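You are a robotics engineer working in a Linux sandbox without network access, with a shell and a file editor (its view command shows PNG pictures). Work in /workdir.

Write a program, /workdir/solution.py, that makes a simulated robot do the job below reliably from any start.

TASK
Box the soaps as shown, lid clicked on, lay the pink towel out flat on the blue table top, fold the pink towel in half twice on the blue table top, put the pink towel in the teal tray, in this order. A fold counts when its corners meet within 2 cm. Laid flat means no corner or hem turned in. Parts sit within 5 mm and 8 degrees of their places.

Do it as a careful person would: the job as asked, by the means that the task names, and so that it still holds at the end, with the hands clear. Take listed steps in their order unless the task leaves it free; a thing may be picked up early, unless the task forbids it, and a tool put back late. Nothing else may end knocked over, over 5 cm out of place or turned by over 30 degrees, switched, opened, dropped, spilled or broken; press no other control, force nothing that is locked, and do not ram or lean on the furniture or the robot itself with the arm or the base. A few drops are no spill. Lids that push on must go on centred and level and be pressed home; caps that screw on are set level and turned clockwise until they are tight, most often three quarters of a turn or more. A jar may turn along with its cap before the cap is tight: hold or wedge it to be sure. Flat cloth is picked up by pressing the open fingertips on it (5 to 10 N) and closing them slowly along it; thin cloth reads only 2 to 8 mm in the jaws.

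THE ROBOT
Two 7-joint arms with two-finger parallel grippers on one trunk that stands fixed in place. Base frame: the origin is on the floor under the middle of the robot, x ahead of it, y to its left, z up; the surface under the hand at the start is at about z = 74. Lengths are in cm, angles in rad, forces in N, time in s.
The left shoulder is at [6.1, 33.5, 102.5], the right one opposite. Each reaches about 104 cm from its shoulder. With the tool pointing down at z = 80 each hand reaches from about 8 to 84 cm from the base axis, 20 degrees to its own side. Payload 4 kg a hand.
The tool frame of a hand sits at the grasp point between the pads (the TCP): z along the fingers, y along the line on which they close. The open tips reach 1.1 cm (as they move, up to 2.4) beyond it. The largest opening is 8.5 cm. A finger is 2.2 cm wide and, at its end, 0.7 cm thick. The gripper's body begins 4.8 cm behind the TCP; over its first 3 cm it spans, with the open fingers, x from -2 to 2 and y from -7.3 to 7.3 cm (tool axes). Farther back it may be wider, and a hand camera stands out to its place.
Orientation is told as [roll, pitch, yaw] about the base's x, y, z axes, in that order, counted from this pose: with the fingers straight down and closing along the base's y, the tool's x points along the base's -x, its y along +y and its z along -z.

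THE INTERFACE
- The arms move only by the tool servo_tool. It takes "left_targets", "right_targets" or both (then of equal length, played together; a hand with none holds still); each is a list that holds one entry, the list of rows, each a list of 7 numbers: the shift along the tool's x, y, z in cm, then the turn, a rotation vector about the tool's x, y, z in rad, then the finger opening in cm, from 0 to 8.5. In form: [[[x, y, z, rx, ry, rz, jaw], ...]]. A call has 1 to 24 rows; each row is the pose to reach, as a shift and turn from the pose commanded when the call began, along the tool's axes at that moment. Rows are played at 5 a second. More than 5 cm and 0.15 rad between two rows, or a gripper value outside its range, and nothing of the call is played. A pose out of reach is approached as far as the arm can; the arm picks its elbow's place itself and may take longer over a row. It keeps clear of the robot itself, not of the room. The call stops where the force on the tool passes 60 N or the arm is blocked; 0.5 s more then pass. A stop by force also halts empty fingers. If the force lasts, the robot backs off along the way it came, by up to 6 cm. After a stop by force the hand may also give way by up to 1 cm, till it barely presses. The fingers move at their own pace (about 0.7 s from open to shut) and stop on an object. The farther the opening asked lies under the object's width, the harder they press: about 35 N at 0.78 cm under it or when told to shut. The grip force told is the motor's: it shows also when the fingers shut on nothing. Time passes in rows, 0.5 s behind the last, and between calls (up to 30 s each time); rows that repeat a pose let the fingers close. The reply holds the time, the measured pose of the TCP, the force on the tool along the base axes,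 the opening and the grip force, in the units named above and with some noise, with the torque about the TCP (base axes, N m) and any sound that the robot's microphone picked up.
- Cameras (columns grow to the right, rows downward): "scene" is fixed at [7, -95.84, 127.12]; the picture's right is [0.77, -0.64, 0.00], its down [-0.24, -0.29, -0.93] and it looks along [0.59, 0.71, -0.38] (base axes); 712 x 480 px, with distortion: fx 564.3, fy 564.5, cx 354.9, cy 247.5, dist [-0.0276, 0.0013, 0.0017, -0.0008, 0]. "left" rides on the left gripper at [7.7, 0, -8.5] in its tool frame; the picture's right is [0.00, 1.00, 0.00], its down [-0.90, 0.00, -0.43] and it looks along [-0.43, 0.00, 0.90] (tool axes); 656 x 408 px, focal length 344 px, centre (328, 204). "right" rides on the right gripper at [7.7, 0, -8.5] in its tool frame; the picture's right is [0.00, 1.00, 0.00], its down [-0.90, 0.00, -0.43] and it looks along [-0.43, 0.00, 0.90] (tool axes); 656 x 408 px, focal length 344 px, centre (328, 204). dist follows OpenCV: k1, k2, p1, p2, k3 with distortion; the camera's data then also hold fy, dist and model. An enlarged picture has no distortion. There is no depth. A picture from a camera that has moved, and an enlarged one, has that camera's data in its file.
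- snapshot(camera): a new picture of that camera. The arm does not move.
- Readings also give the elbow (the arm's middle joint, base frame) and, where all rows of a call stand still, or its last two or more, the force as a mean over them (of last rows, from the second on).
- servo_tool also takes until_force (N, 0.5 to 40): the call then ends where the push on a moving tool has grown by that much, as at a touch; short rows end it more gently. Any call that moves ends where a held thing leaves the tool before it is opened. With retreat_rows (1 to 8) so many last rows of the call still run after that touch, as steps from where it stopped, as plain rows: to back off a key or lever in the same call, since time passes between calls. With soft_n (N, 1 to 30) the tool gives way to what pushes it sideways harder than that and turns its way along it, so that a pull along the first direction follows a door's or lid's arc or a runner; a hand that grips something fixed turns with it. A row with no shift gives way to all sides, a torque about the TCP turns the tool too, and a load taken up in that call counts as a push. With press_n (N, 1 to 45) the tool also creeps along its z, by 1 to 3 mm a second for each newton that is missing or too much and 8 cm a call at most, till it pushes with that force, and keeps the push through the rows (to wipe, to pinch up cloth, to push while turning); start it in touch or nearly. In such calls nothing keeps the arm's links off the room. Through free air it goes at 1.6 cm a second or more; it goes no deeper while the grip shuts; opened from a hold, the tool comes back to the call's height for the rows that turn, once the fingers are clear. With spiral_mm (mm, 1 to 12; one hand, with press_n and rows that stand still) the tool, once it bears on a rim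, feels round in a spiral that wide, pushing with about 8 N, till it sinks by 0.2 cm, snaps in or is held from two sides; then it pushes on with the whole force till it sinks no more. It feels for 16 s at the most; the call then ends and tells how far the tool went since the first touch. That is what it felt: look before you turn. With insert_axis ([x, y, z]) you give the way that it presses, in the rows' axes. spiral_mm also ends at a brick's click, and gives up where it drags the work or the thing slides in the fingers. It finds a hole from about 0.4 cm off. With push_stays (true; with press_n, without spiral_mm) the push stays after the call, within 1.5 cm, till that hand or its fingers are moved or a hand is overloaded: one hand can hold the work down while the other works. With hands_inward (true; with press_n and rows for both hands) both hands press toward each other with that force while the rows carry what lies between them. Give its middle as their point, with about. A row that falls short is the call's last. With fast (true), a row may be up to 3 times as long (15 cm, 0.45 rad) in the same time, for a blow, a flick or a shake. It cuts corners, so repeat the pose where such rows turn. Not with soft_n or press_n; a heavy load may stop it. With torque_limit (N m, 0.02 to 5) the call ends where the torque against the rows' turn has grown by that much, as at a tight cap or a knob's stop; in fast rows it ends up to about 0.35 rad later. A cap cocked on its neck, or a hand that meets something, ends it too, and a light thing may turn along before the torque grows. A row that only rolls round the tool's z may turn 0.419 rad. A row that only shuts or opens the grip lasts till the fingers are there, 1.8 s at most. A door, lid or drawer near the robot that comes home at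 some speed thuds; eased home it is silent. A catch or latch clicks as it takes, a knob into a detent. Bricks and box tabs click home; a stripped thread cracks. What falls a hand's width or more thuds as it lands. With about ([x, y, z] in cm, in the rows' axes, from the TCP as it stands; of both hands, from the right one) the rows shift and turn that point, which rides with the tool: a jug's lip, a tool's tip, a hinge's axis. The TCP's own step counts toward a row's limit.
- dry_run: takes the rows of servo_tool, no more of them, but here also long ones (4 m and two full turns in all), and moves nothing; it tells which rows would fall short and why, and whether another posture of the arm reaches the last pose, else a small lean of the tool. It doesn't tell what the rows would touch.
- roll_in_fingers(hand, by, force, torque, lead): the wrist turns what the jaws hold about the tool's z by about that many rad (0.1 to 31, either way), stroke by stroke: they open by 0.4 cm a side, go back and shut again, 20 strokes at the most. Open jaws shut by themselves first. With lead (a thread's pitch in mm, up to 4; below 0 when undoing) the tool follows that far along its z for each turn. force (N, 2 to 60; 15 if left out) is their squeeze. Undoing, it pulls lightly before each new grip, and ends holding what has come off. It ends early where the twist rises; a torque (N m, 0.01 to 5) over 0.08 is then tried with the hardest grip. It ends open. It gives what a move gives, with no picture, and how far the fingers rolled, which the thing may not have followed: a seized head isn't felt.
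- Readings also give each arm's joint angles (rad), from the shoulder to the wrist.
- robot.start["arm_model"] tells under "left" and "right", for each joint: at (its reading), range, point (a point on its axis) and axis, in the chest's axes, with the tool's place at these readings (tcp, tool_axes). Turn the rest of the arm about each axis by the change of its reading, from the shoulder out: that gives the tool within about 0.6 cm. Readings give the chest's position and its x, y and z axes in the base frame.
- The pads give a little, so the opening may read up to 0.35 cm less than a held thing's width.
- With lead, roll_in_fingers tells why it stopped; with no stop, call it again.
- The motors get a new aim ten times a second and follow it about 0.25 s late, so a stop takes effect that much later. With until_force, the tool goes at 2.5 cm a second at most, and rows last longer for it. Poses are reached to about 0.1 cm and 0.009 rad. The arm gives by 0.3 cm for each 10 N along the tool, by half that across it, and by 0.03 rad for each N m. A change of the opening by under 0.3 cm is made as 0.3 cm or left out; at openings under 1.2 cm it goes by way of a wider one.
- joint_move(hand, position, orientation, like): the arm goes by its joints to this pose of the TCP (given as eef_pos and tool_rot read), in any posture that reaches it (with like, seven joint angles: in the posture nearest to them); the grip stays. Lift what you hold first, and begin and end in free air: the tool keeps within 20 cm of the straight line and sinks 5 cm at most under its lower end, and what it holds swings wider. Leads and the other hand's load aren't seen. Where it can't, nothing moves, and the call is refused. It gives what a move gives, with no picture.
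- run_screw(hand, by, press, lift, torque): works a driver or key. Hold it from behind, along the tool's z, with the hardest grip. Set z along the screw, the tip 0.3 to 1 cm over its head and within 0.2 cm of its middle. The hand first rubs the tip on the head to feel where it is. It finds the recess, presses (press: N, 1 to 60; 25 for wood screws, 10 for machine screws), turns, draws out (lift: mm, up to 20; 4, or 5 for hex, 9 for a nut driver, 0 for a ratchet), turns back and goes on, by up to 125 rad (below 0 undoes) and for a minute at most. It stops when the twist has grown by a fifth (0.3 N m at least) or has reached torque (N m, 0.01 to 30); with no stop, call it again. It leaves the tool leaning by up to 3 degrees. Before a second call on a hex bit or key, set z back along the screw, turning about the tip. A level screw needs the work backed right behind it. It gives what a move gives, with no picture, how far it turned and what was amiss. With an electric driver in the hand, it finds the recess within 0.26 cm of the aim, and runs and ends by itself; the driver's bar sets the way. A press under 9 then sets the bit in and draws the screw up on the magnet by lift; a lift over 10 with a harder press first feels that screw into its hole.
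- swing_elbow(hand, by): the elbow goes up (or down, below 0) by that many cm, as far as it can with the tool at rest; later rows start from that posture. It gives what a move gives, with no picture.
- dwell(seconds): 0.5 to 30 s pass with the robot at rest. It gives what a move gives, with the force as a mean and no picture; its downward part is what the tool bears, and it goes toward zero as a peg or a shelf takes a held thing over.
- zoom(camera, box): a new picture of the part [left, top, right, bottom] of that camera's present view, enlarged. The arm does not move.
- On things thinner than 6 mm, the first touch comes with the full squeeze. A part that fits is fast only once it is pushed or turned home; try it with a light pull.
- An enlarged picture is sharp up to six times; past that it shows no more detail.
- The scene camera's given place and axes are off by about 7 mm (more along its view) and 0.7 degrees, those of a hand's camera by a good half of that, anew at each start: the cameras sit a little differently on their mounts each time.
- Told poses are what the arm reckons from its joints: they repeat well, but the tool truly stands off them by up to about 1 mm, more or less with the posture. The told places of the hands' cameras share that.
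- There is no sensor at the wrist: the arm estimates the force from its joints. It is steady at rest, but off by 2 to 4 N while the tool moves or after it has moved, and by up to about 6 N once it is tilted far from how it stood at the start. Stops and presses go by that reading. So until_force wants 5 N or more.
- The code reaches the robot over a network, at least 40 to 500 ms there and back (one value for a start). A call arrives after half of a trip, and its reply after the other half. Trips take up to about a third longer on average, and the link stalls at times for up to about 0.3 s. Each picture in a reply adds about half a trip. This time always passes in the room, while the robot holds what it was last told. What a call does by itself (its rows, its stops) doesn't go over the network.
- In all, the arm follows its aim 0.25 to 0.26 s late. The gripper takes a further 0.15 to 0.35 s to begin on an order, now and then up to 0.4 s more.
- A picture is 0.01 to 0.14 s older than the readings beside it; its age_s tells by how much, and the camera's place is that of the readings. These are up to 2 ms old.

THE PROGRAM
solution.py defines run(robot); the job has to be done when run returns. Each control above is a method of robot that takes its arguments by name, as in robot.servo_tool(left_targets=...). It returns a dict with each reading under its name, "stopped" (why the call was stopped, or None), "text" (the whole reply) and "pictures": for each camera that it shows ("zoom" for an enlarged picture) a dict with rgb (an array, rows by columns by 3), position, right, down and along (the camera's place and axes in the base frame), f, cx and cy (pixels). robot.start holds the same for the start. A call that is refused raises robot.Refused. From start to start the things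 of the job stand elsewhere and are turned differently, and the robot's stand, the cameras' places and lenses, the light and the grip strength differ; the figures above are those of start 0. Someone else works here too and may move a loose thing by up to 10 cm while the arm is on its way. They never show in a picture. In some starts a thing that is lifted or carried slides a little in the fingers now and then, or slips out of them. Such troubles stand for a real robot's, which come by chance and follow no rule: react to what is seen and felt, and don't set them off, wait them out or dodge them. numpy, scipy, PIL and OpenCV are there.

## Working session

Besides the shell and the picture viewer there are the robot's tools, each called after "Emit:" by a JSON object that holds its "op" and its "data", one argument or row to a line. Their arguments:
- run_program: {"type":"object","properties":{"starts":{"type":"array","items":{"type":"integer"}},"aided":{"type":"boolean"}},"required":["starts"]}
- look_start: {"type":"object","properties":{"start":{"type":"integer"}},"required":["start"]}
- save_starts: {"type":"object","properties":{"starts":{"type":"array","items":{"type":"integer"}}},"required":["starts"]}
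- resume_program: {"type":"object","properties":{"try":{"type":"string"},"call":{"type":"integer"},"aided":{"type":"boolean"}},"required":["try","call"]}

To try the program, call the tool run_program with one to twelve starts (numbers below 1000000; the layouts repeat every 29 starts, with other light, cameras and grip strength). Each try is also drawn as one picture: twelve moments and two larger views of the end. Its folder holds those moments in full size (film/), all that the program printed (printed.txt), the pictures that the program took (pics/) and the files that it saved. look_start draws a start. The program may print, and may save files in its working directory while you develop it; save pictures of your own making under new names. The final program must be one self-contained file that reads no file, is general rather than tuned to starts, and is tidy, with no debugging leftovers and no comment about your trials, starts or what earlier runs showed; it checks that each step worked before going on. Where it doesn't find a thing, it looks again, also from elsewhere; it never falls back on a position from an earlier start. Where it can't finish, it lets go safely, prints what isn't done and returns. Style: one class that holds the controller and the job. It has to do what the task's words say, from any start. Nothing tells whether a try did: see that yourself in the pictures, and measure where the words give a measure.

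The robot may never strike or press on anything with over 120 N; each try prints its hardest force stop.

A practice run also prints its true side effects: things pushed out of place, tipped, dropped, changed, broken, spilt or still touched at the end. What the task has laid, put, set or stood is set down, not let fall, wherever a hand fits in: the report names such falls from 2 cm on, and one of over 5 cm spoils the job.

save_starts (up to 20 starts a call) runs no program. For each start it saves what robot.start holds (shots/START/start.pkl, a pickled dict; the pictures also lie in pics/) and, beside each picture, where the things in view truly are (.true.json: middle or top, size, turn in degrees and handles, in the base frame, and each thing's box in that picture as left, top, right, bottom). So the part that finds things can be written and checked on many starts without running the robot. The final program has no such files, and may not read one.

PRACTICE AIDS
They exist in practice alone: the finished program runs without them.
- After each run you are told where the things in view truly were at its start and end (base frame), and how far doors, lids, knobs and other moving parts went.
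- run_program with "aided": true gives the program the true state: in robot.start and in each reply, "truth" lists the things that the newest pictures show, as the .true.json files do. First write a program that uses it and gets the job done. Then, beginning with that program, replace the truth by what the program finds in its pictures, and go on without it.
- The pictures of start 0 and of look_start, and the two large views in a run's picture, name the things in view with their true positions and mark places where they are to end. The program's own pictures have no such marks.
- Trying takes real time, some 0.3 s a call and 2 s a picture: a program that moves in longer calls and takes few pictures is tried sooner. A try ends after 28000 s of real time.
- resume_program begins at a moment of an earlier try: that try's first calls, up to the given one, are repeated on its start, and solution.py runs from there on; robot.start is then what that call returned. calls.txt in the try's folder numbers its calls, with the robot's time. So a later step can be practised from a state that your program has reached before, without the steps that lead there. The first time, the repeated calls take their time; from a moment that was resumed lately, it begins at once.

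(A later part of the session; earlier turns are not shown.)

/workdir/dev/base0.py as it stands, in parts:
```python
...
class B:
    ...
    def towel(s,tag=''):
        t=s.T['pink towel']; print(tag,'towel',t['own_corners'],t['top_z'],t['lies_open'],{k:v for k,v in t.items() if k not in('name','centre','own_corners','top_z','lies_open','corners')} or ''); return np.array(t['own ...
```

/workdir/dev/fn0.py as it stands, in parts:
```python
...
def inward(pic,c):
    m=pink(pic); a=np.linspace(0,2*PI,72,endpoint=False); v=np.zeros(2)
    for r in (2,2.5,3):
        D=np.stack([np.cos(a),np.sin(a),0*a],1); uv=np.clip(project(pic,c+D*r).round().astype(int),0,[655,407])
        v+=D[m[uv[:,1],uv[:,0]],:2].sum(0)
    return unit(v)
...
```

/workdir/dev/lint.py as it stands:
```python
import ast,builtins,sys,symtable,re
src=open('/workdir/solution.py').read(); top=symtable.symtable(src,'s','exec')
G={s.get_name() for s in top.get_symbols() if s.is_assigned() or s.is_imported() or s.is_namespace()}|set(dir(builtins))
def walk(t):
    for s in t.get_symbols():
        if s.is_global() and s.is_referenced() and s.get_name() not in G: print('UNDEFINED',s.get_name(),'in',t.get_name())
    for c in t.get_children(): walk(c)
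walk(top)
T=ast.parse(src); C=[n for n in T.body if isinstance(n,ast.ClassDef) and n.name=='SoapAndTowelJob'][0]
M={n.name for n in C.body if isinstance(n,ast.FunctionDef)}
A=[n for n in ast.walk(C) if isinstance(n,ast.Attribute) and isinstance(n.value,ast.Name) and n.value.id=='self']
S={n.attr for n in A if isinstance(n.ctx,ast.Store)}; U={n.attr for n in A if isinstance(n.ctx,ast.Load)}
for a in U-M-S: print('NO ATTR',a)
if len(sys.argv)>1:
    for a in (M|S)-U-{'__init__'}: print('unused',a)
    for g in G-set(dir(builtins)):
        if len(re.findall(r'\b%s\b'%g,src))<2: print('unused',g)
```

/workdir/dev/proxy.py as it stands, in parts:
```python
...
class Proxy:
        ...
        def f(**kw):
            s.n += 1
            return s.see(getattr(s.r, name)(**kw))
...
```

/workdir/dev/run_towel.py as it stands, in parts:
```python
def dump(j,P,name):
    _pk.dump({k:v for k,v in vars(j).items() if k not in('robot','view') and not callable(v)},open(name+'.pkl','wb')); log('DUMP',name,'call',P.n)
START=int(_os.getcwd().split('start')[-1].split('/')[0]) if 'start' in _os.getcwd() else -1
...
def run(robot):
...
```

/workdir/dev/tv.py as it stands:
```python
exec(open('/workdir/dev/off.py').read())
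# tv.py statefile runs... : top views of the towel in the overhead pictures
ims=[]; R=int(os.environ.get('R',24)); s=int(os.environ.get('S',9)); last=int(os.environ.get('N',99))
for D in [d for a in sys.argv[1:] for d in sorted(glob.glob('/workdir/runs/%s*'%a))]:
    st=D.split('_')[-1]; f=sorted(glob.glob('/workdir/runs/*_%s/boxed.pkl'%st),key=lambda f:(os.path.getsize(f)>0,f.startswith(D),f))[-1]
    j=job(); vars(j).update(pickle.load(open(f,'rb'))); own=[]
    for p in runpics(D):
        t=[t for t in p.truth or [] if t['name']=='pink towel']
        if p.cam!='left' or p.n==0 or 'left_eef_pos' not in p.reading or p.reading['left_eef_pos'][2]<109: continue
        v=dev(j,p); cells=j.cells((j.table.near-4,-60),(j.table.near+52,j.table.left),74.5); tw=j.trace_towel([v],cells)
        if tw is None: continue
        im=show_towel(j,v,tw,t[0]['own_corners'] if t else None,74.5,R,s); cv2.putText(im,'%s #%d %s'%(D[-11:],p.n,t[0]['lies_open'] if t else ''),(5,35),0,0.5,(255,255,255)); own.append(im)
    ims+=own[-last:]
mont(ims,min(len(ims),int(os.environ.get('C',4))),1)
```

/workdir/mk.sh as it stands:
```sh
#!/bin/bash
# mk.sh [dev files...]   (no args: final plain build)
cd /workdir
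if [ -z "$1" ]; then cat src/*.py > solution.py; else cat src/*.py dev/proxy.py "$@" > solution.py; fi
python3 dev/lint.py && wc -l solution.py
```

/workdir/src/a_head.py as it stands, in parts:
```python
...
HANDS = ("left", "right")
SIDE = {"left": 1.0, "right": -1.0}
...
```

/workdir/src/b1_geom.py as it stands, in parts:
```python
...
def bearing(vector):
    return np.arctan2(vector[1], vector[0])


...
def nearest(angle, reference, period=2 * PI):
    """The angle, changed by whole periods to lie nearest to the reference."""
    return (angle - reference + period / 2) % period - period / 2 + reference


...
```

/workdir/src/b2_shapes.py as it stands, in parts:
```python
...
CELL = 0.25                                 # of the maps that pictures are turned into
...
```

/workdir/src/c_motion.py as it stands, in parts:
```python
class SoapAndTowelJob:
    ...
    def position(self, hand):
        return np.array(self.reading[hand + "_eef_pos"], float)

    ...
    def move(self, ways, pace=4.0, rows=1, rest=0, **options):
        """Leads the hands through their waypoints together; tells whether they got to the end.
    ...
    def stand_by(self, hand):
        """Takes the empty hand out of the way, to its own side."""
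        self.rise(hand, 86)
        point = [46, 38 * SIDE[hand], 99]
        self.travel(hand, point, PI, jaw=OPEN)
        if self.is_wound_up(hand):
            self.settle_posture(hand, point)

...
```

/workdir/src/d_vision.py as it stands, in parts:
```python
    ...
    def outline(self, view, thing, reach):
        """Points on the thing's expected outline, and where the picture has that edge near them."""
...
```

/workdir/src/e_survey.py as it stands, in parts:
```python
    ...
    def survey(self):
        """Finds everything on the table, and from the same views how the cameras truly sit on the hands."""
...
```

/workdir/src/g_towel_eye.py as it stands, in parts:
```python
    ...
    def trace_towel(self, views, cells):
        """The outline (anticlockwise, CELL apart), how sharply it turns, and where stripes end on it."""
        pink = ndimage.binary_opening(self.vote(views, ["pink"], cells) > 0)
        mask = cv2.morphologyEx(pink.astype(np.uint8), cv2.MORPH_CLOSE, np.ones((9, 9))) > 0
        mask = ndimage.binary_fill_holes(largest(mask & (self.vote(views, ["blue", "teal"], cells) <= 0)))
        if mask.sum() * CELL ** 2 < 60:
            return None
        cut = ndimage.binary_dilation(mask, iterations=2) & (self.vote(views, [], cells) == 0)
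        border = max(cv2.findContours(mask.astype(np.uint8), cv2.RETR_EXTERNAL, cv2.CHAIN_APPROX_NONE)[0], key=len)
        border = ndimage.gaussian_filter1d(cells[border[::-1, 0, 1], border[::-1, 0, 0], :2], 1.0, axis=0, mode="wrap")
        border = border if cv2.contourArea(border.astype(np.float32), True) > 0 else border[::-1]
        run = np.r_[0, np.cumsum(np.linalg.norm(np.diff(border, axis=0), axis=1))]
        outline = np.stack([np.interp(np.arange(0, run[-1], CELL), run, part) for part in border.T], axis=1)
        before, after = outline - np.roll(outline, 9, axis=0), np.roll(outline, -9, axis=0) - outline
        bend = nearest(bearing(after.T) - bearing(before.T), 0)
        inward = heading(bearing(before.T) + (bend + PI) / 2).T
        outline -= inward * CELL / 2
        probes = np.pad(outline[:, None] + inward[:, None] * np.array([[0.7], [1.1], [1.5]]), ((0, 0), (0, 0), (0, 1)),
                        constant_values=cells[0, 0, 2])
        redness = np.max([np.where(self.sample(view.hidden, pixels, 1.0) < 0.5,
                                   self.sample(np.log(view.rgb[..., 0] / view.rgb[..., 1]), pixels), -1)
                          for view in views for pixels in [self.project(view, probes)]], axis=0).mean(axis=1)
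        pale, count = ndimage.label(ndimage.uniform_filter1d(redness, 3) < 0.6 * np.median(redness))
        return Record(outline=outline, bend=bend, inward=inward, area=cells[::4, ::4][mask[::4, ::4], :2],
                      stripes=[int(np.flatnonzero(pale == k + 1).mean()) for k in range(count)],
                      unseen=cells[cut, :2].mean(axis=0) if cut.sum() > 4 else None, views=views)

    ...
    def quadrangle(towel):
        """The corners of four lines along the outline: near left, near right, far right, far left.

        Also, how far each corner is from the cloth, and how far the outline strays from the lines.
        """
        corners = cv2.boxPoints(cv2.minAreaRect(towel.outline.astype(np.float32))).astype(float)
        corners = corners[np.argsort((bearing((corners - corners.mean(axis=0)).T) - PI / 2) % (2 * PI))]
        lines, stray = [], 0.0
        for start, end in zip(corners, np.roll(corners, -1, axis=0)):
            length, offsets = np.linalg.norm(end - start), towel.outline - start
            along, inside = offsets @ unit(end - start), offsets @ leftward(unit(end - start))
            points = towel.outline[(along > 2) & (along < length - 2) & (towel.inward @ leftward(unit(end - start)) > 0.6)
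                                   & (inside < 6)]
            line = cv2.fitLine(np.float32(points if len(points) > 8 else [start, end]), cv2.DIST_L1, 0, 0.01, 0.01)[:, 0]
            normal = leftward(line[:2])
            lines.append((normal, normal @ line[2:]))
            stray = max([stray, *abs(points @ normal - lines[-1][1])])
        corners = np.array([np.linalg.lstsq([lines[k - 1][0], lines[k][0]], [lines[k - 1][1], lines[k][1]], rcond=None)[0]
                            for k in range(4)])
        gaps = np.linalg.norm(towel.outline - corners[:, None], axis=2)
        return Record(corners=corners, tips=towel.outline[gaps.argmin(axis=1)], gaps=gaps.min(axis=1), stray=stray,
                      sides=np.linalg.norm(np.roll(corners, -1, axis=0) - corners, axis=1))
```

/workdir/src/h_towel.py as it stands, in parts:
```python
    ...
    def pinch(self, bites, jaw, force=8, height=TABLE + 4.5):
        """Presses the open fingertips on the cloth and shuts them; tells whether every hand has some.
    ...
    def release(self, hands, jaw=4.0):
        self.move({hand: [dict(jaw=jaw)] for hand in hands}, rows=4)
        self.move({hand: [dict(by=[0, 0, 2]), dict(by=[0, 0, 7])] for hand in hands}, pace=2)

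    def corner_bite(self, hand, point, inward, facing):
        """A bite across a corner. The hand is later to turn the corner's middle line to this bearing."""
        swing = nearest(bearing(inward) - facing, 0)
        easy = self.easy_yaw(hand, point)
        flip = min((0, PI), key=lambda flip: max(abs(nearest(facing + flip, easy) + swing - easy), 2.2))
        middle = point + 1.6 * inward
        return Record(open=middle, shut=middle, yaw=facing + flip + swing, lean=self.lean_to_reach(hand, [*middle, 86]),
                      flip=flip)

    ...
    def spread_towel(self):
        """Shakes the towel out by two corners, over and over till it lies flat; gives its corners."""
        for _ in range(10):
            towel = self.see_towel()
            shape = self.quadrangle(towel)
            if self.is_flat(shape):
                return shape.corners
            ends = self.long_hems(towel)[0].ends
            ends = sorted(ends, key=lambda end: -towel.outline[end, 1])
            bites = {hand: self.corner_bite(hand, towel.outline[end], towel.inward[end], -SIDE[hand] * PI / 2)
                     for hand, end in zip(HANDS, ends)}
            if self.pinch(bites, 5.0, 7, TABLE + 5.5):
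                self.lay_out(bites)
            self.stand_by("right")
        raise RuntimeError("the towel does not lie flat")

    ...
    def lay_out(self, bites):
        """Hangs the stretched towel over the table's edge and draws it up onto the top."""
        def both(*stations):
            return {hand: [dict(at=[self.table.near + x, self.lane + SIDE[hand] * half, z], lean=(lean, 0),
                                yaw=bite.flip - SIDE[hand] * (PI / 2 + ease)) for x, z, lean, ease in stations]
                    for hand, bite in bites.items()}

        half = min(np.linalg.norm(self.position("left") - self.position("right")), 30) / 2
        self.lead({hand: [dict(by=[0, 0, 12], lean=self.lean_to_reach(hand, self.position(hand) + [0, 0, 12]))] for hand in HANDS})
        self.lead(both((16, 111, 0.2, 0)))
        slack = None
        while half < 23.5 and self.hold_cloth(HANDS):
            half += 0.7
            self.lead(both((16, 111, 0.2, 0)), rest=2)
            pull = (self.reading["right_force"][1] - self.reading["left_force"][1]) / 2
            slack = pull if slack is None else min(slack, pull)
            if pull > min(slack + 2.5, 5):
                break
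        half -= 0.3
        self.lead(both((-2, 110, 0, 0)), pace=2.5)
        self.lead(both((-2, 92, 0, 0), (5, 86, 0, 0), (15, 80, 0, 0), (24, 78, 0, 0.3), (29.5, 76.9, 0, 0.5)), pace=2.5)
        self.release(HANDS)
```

View /workdir/tmp/m.png

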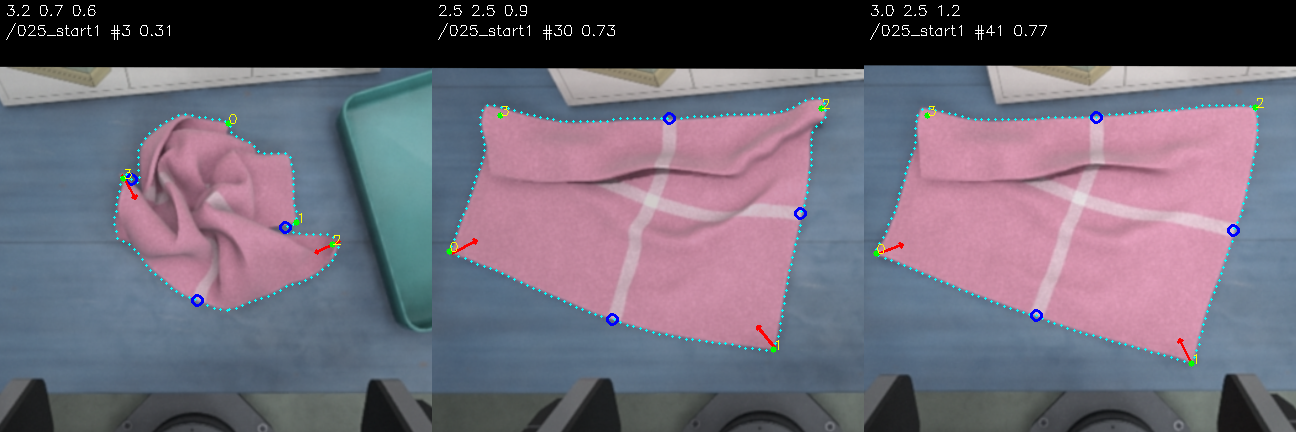

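View /workdir/runs/025_start1/film.png

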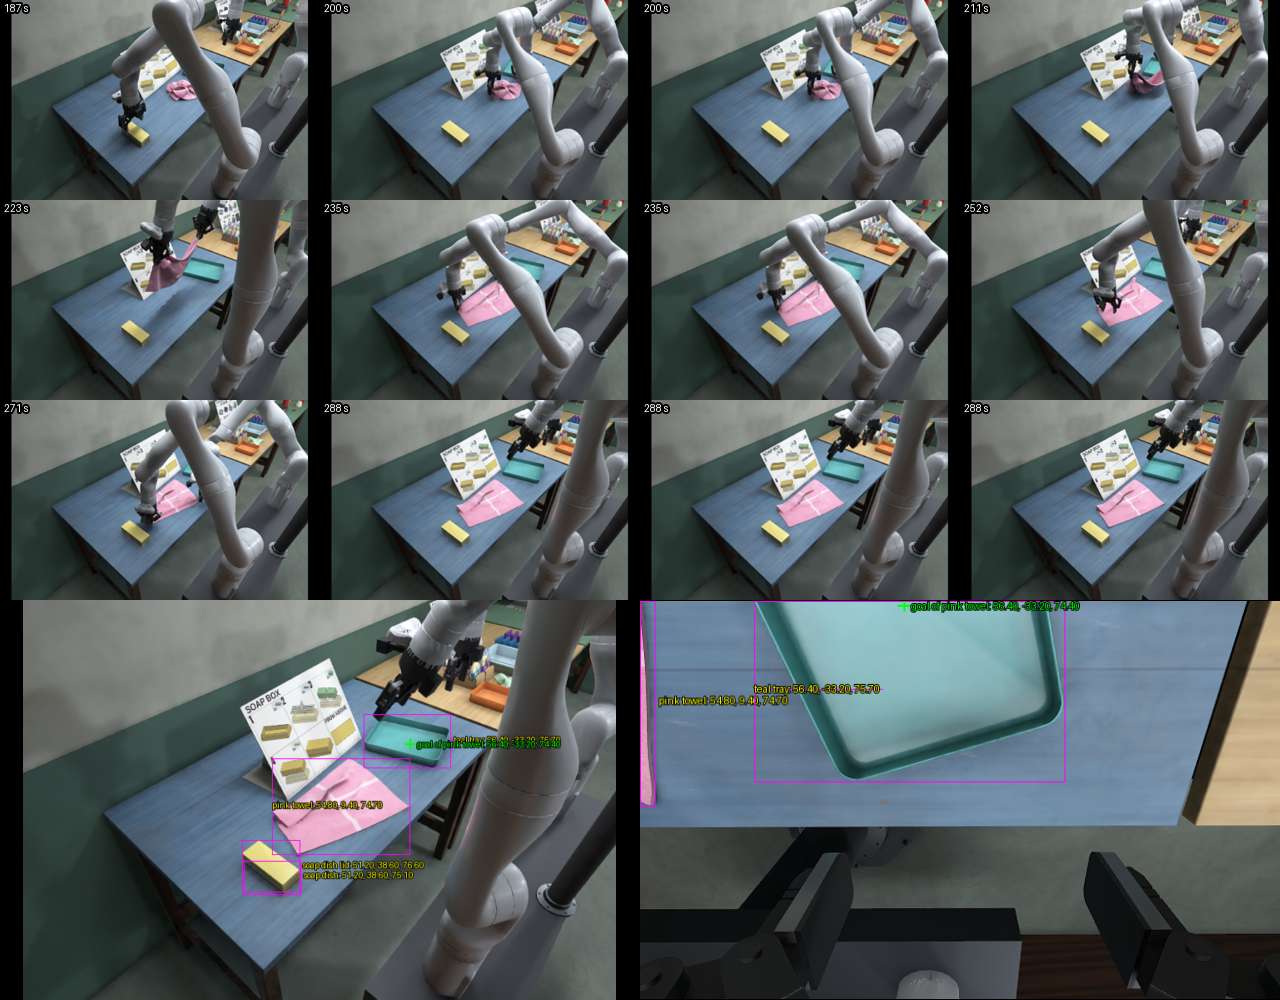

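```bash
cd /workdir; python3 - <<'EOF'
p='/workdir/src/h_towel.py'; s=open(p).read()
s=s.replace("def corner_bite(self, hand, point, inward, facing):","def corner_bite(self, hand, towel, end, facing):")
s=s.replace('''        swing = nearest(bearing(inward) - facing, 0)
''','''        point, inward = towel.outline[end], towel.inward[end]
        swing = nearest(bearing(inward) - facing, 0)
''')
s=s.replace("middle = point + 1.6 * inward","middle = point + V['inset'](towel, end) * inward")
s=s.replace("self.corner_bite(hand, towel.outline[end], towel.inward[end], -SIDE","self.corner_bite(hand, towel, end, -SIDE")
s=s.replace("self.pinch(bites, 5.0, 7","self.pinch(bites, V['jaw'], 7")
s=s.replace("(24, 78, 0, 0.3), (29.5, 76.9, 0, 0.5)), pace=2.5)\n        self.release(HANDS)","(24, 78, 0, 0.3), (28.5, 77.2, 0, V['ease'])), pace=2.5)\n        V['release'](self)")
s=s.replace("position(\"right\")), 30) / 2\n","position(\"right\")), 30) / 2\n        half = max(half, 13)\n")
open(p,'w').write(s)
p='/workdir/src/g_towel_eye.py'; s=open(p).read()
s=s.replace("outline = np.stack([np.interp(np.arange(0, run[-1], CELL), run, part) for part in border.T], axis=1)","outline = np.stack([np.interp(np.arange(0, run[-1], CELL), run, part) for part in border.T], axis=1)")
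s=s.replace("cv2.DIST_L1, 0, 0.01, 0.01)[:, 0]\n","cv2.DIST_L1, 0, 0.01, 0.01)\n            line = line[:, 0].astype(float)\n")
open(p,'w').write(s)
EOF
cat > dev/s_a.py <<'EOF'
def plain(j): j.release(HANDS)
def pressed(f,w):
    def g(j):
        j.move({h:[{}] for h in HANDS},rows=5,press_n=f)
        j.move({h:[dict(jaw=w)] for h in HANDS},rows=12,press_n=f)
        j.move({h:[dict(by=[0,0,2]),dict(by=[0,0,7])] for h in HANDS},pace=2)
    return g
def ins(a,b): return lambda t,e: b if len(t.area)>600 else a
V=[dict(inset=ins(1.6,2.8),jaw=5.5,ease=0.5,release=plain),dict(inset=ins(1.6,2.8),jaw=5.5,ease=0.78,release=pressed(5,6)),
   dict(inset=ins(2.2,2.2),jaw=5.5,ease=0.78,release=plain),dict(inset=ins(2.2,3.3),jaw=5.5,ease=0.78,release=pressed(5,7))][START//29%4]
def STAGES(j,P,stage):
    j.survey(); j.stand_by('right'); j.lane=-3; dump(j,P,'boxed')
    n=[0]; f=j.see_towel
    def g(*a):
        n[0]+=1
        r=f(*a)
        if n[0]>2: j.quadrangle(r); raise SystemExit
        return r
    j.see_towel=g; j.is_flat=lambda s: False
    h=j.long_hems; j.long_hems=lambda t: sorted([p for p in h(t) if p.score>2] or h(t),key=lambda p:t.outline[p.ends,0].sum())
    try: j.spread_towel()
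    except SystemExit: pass
EOF
./mk.sh dev/run_towel.py dev/s_a.py
```

```text
1288 solution.py
```

Emit:
{"op": "run_program", "data": {
  "starts": [6,35,64,93],
  "aided": true
}}

```text
start 6: the program ran to its end; ended at 134 s after 52 calls; force stops 0; side effects: none; picture: runs/026_start6/film.png
truly, at the start (base frame, cm): soap dish middle [57.6, 24.2, 75.1], turned -101.0 degrees; drain grid middle [45.4, 24.2, 75.4], turned -96.0 degrees; green soap middle [41.5, 36.2, 75.2], turned 97.0 degrees; green soap middle [38.6, 26.1, 75.2], turned 96.0 degrees; soap dish lid middle [71.3, 29.7, 75.4], turned -132.0 degrees; pink towel middle [57.8, -6.4, 76.2], its own corners [[67.4, -3.8, 74.5], [61.8, -15.5, 74.3], [61.1, -20.6, 74.5], [54.7, 5.4, 76.2]], 30% lying open; blue table top top [69.2, -3.0, 74.0], turned -90.0 degrees; towel tray top [54.0, -41.7, 74.4], turned -60.0 degrees; leaflet middle [85.7, -1.6, 87.3], turned -85.0 degrees; teal tray middle [54.0, -41.7, 75.7], turned -60.0 degrees
truly, at the end (base frame, cm): soap dish middle [57.6, 24.2, 75.1], turned -101.0 degrees; drain grid middle [45.4, 24.2, 75.4], turned -96.0 degrees; green soap middle [41.5, 36.2, 75.2], turned 97.0 degrees; green soap middle [38.6, 26.1, 75.2], turned 96.0 degrees; soap dish lid middle [71.3, 29.7, 75.4], turned -132.0 degrees; pink towel middle [50.7, -3.5, 74.3], its own corners [[35.9, 14.9, 74.8], [36.7, -22.2, 74.7], [65.5, -21.5, 74.3], [64.7, 15.3, 74.3]], 98% lying open; blue table top top [69.2, -3.0, 74.0], turned -90.0 degrees; towel tray top [54.0, -41.7, 74.4], turned -60.0 degrees; teal tray middle [54.0, -41.7, 75.7], turned -60.0 degrees

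start 35: the program ran to its end; ended at 148 s after 56 calls; force stops 0; side effects: none; picture: runs/026_start35/film.png
truly, at the start (base frame, cm): soap dish middle [57.6, 24.1, 75.1], turned -101.0 degrees; drain grid middle [45.4, 24.2, 75.4], turned -96.0 degrees; green soap middle [41.5, 36.2, 75.2], turned 97.0 degrees; green soap middle [38.6, 26.1, 75.2], turned 96.0 degrees; soap dish lid middle [71.3, 29.7, 75.4], turned -132.0 degrees; pink towel middle [57.8, -6.4, 76.2], its own corners [[67.4, -3.8, 74.5], [61.8, -15.5, 74.3], [61.1, -20.6, 74.5], [54.7, 5.4, 76.2]], 30% lying open; blue table top top [69.2, -3.0, 74.0], turned -90.0 degrees; towel tray top [54.0, -41.7, 74.4], turned -60.0 degrees
truly, at the end (base frame, cm): soap dish middle [57.6, 24.1, 75.1], turned -101.0 degrees; drain grid middle [45.4, 24.2, 75.4], turned -96.0 degrees; green soap middle [41.5, 36.2, 75.2], turned 97.0 degrees; green soap middle [38.6, 26.1, 75.2], turned 96.0 degrees; soap dish lid middle [71.3, 29.7, 75.4], turned -132.0 degrees; pink towel middle [50.4, -3.9, 74.4], its own corners [[35.0, 13.6, 76.3], [36.1, -21.9, 74.7], [65.7, -22.4, 74.3], [63.2, 15.3, 74.3]], 96% lying open; towel tray top [54.0, -41.7, 74.4], turned -60.0 degrees; teal tray middle [54.0, -41.7, 75.7], turned -60.0 degrees

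start 64: the program ran to its end; ended at 155 s after 59 calls; force stops 0; side effects: none; picture: runs/026_start64/film.png
truly, at the start (base frame, cm): soap dish middle [57.6, 24.1, 75.1], turned -101.0 degrees; drain grid middle [45.4, 24.2, 75.4], turned -96.0 degrees; green soap middle [41.5, 36.2, 75.2], turned 97.0 degrees; green soap middle [38.6, 26.1, 75.2], turned 96.0 degrees; soap dish lid middle [71.3, 29.7, 75.4], turned -132.0 degrees; pink towel middle [57.8, -6.4, 76.2], its own corners [[67.4, -3.8, 74.5], [61.8, -15.5, 74.3], [61.1, -20.6, 74.5], [54.7, 5.4, 76.2]], 30% lying open; blue table top top [69.2, -3.0, 74.0], turned -90.0 degrees; towel tray top [54.0, -41.7, 74.4], turned -60.0 degrees; teal tray middle [54.0, -41.7, 75.7], turned -60.0 degrees
truly, at the end (base frame, cm): soap dish middle [57.6, 24.1, 75.1], turned -101.0 degrees; drain grid middle [45.4, 24.2, 75.4], turned -96.0 degrees; green soap middle [41.5, 36.2, 75.2], turned 97.0 degrees; green soap middle [38.6, 26.1, 75.2], turned 96.0 degrees; soap dish lid middle [71.3, 29.7, 75.4], turned -132.0 degrees; pink towel middle [49.7, -3.3, 74.4], its own corners [[36.6, 15.7, 74.3], [35.3, -14.4, 75.8], [63.3, -18.2, 78.5], [65.4, 13.2, 74.3]], 86% lying open; blue table top top [69.2, -3.0, 74.0], turned -90.0 degrees; towel tray top [54.0, -41.7, 74.4], turned -60.0 degrees; teal tray middle [54.0, -41.7, 75.7], turned -60.0 degrees

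start 93: the program ran to its end; ended at 145 s after 56 calls; force stops 0; side effects: none; picture: runs/026_start93/film.png
truly, at the start (base frame, cm): soap dish middle [57.6, 24.1, 75.1], turned -101.0 degrees; drain grid middle [45.4, 24.2, 75.4], turned -96.0 degrees; green soap middle [41.5, 36.2, 75.2], turned 97.0 degrees; green soap middle [38.6, 26.1, 75.2], turned 96.0 degrees; soap dish lid middle [71.3, 29.7, 75.4], turned -132.0 degrees; pink towel middle [57.8, -6.4, 76.2], its own corners [[67.4, -3.8, 74.5], [61.8, -15.5, 74.3], [61.1, -20.6, 74.5], [54.7, 5.4, 76.2]], 30% lying open; blue table top top [69.2, -3.0, 74.0], turned -90.0 degrees; towel tray top [54.0, -41.7, 74.4], turned -60.0 degrees
truly, at the end (base frame, cm): soap dish middle [57.3, 24.3, 75.1], turned -103.0 degrees; drain grid middle [45.4, 24.2, 75.4], turned -96.0 degrees; green soap middle [41.5, 36.2, 75.2], turned 97.0 degrees; green soap middle [38.6, 26.1, 75.2], turned 96.0 degrees; soap dish lid middle [71.3, 29.7, 75.4], turned -132.0 degrees; pink towel middle [51.2, -3.8, 74.5], its own corners [[36.4, 14.0, 75.8], [38.5, -22.4, 74.7], [62.9, -22.0, 77.2], [57.8, 14.7, 75.7]], 82% lying open; towel tray top [54.0, -41.7, 74.4], turned -60.0 degrees; teal tray middle [54.0, -41.7, 75.7], turned -60.0 degrees
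```

```bash
cd /workdir; for s in 6 35 64 93; do echo == $s; grep -v ' lead \|lay_out\|see_towel\|settle\|DUMP' runs/026_start$s/log.txt | sed 's/corners=.*gaps/gaps/; s/: .stopped in row.*: .the/ the/' | cut -c1-150; done; N=2 python3 dev/tv.py 026_start6 026_start35 026_start93
```

```text
== 6
      TRUE [[67.4,-3.8,74.5],[61.8,-15.5,74.3],[61.1,-20.6,74.5],[54.7,5.4,76.2]] top 80.7 open 0.3
 #18 47s quadrangle towel -> {gaps=[1.0, 1.5, 0.7, 3.1] stray=6.64 sides=[16.1, 17.2, 23.8, 18.3]} 
 #24 72s pinch  -> True l [54.4,4.0,77.6,4.3] w0.24 F[0.2,0.4,0.5] r [59.9,-19.6,77.8,2.4] w0.40 F[-1.0,-0.8,1.2]
      TRUE [[36.1,14.7,74.3],[37.6,-22.9,74.8],[65.4,-21.4,74.3],[65.0,15.0,74.3]] top 75.4 open 0.98
 #41 102s quadrangle towel -> {gaps=[1.2, 0.8, 0.4, 0.2] stray=0.87 sides=[37.4, 29.3, 36.3, 30.3]} 
 #49 130s pinch  -> False l [38.3,12.6,87.0,2.3] w4.00 F[0.6,0.7,-0.8] r [39.4,-20.7,87.2,4.0] w4.00 F[-2.0,-0.7,-0.1]
      TRUE [[35.9,14.9,74.8],[36.7,-22.2,74.7],[65.5,-21.5,74.3],[64.7,15.3,74.3]] top 75.3 open 0.98
 #52 134s quadrangle towel -> {gaps=[0.4, 0.5, 0.6, 0.2] stray=0.46 sides=[36.9, 29.9, 37.2, 29.3]} 
END 134.20 209.27
== 35
      TRUE [[67.4,-3.8,74.5],[61.8,-15.5,74.3],[61.1,-20.6,74.5],[54.7,5.4,76.2]] top 80.7 open 0.3
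 #18 49s quadrangle towel -> {gaps=[1.0, 1.3, 0.7, 3.2] stray=6.73 sides=[16.1, 17.2, 23.8, 18.4]} 
 #24 71s pinch  -> True l [54.2,4.1,77.3,4.2] w0.24 F[-0.3,-0.7,-0.3] r [60.0,-19.4,77.4,2.3] w0.36 F[0.7,-0.3,-0.4]
      TRUE [[35.8,14.2,74.3],[37.4,-23.2,74.8],[66.2,-21.9,74.3],[65.0,14.9,74.3]] top 75.1 open 1.0
 #45 114s quadrangle towel -> {gaps=[1.1, 0.8, 0.1, 0.3] stray=0.72 sides=[37.4, 29.5, 36.8, 30.5]} 
 #53 143s pinch  -> False l [37.7,12.1,86.9,2.3] w4.08 F[-1.2,0.5,-0.2] r [39.5,-21.1,87.1,4.0] w4.00 F[0.1,-0.3,-0.4]
      TRUE [[35.0,13.6,76.3],[36.1,-21.9,74.7],[65.7,-22.4,74.3],[63.2,15.3,74.3]] top 76.3 open 0.96
 #56 147s quadrangle towel -> {gaps=[1.1, 0.3, 0.9, 0.8] stray=1.04 sides=[35.2, 30.1, 38.2, 28.1]} 
END 147.40 236.74
== 64
      TRUE [[67.4,-3.8,74.5],[61.8,-15.5,74.3],[61.1,-20.6,74.5],[54.7,5.4,76.2]] top 80.7 open 0.3
 #18 52s quadrangle towel -> {gaps=[0.8, 1.5, 0.8, 3.3] stray=6.51 sides=[15.6, 17.3, 24.1, 18.4]} 
 #24 71s pinch  -> True l [53.8,3.4,77.5,4.2] w0.27 F[1.4,1.0,-0.1] r [59.4,-19.0,77.6,2.4] w0.44 F[-1.3,0.7,0.5]
      TRUE [[37.0,13.4,74.3],[39.8,-16.9,76.5],[67.4,-16.4,78.8],[65.3,15.4,74.3]] top 78.8 open 0.87
 #41 106s quadrangle towel -> {gaps=[1.3, 1.3, 0.7, 0.1] stray=1.17 sides=[32.7, 29.4, 32.4, 29.7]} 
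 #47 127s pinch  -> True l [64.0,13.2,77.5,4.0] w0.40 F[1.2,-3.5,-0.4] r [66.9,-16.5,77.6,2.6] w0.40 F[0.0,4.0,-0.6]
      TRUE [[36.6,15.7,74.3],[35.3,-14.4,75.8],[63.3,-18.2,78.5],[65.4,13.2,74.3]] top 78.5 open 0.86
 #59 155s quadrangle towel -> {gaps=[0.9, 0.8, 0.7, 0.2] stray=0.69 sides=[34.0, 29.1, 32.6, 29.2]} 
END 154.60 252.37
== 93
      TRUE [[67.4,-3.8,74.5],[61.8,-15.5,74.3],[61.1,-20.6,74.5],[54.7,5.4,76.2]] top 80.7 open 0.3
 #18 49s quadrangle towel -> {gaps=[0.8, 1.5, 0.8, 3.3] stray=6.52 sides=[15.9, 17.1, 23.9, 18.5]} 
 #24 74s pinch  -> True l [53.9,3.6,77.5,4.3] w0.29 F[-0.5,-0.8,-1.4] r [59.3,-19.1,77.5,2.3] w0.41 F[-0.6,0.5,-1.1]
      TRUE [[36.9,14.2,74.3],[39.8,-23.2,74.8],[63.5,-22.0,76.3],[58.9,14.6,75.9]] top 76.4 open 0.85
 #45 112s quadrangle towel -> {gaps=[1.6, 1.0, 0.3, 0.7] stray=1.35 sides=[37.6, 25.7, 34.6, 26.3]} 
   ! #51 {'stopped' the held thing left the tool; the commanded pose is now the measured one'}
 #53 140s pinch  -> False l [39.2,11.6,86.9,2.3] w4.03 F[1.0,-0.4,0.5] r [41.8,-20.5,87.1,4.1] w4.01 F[-0.4,-1.6,-1.6]
      TRUE [[36.4,14.0,75.8],[38.5,-22.4,74.7],[62.9,-22.0,77.2],[57.8,14.7,75.7]] top 77.2 open 0.82
 #56 145s quadrangle towel -> {gaps=[0.8, 0.2, 0.6, 0.2] stray=0.84 sides=[35.1, 25.7, 37.4, 23.9]} 
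END 145.00 227.31
```

View /workdir/tmp/m.png

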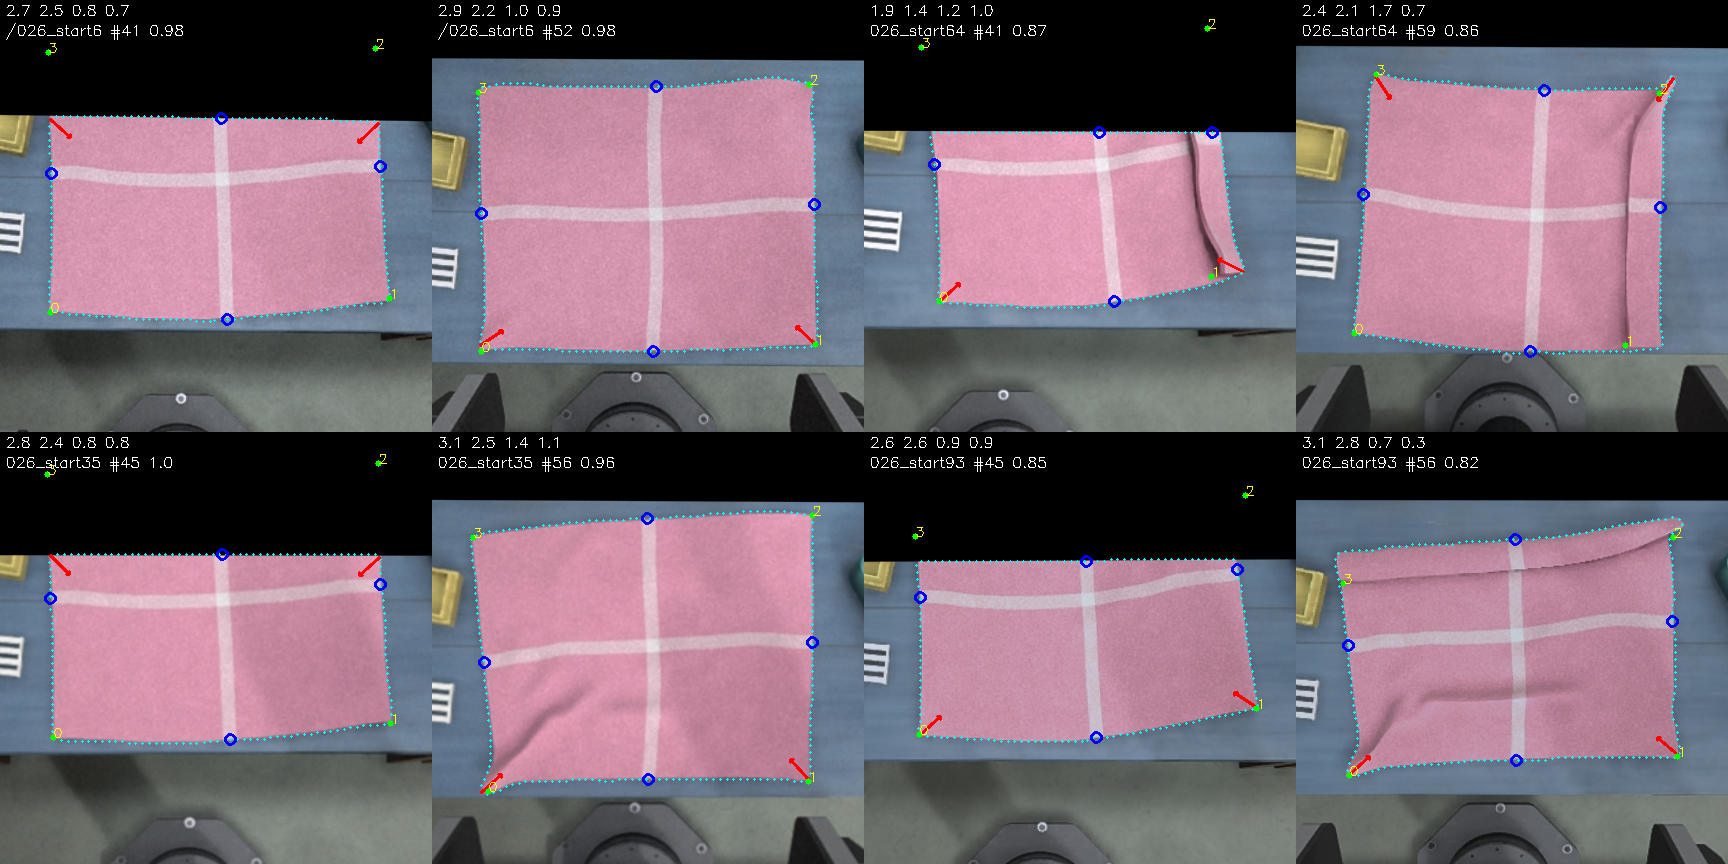

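```bash
cd /workdir && ls && ls src dev && wc -l src/*
```

```text
__pycache__
dev
last.sh
mk.sh
pics
runs
shots
solution.py
src
start0
tmp
tools_mont.py
v.sh
dev:
base0.py
cal.py
colstat.py
fn0.py
lint.py
off.py
proxy.py
run_mount.py
run_soap.py
run_towel.py
s_a.py
s_spread.py
tv.py
util.py

src:
a_head.py
b1_geom.py
b2_shapes.py
c_motion.py
d_vision.py
e_survey.py
f_soap.py
g_towel_eye.py
h_towel.py
   26 src/a_head.py
   40 src/b1_geom.py
  103 src/b2_shapes.py
  171 src/c_motion.py
  213 src/d_vision.py
   87 src/e_survey.py
  372 src/f_soap.py
   87 src/g_towel_eye.py
   92 src/h_towel.py
 1191 total
```

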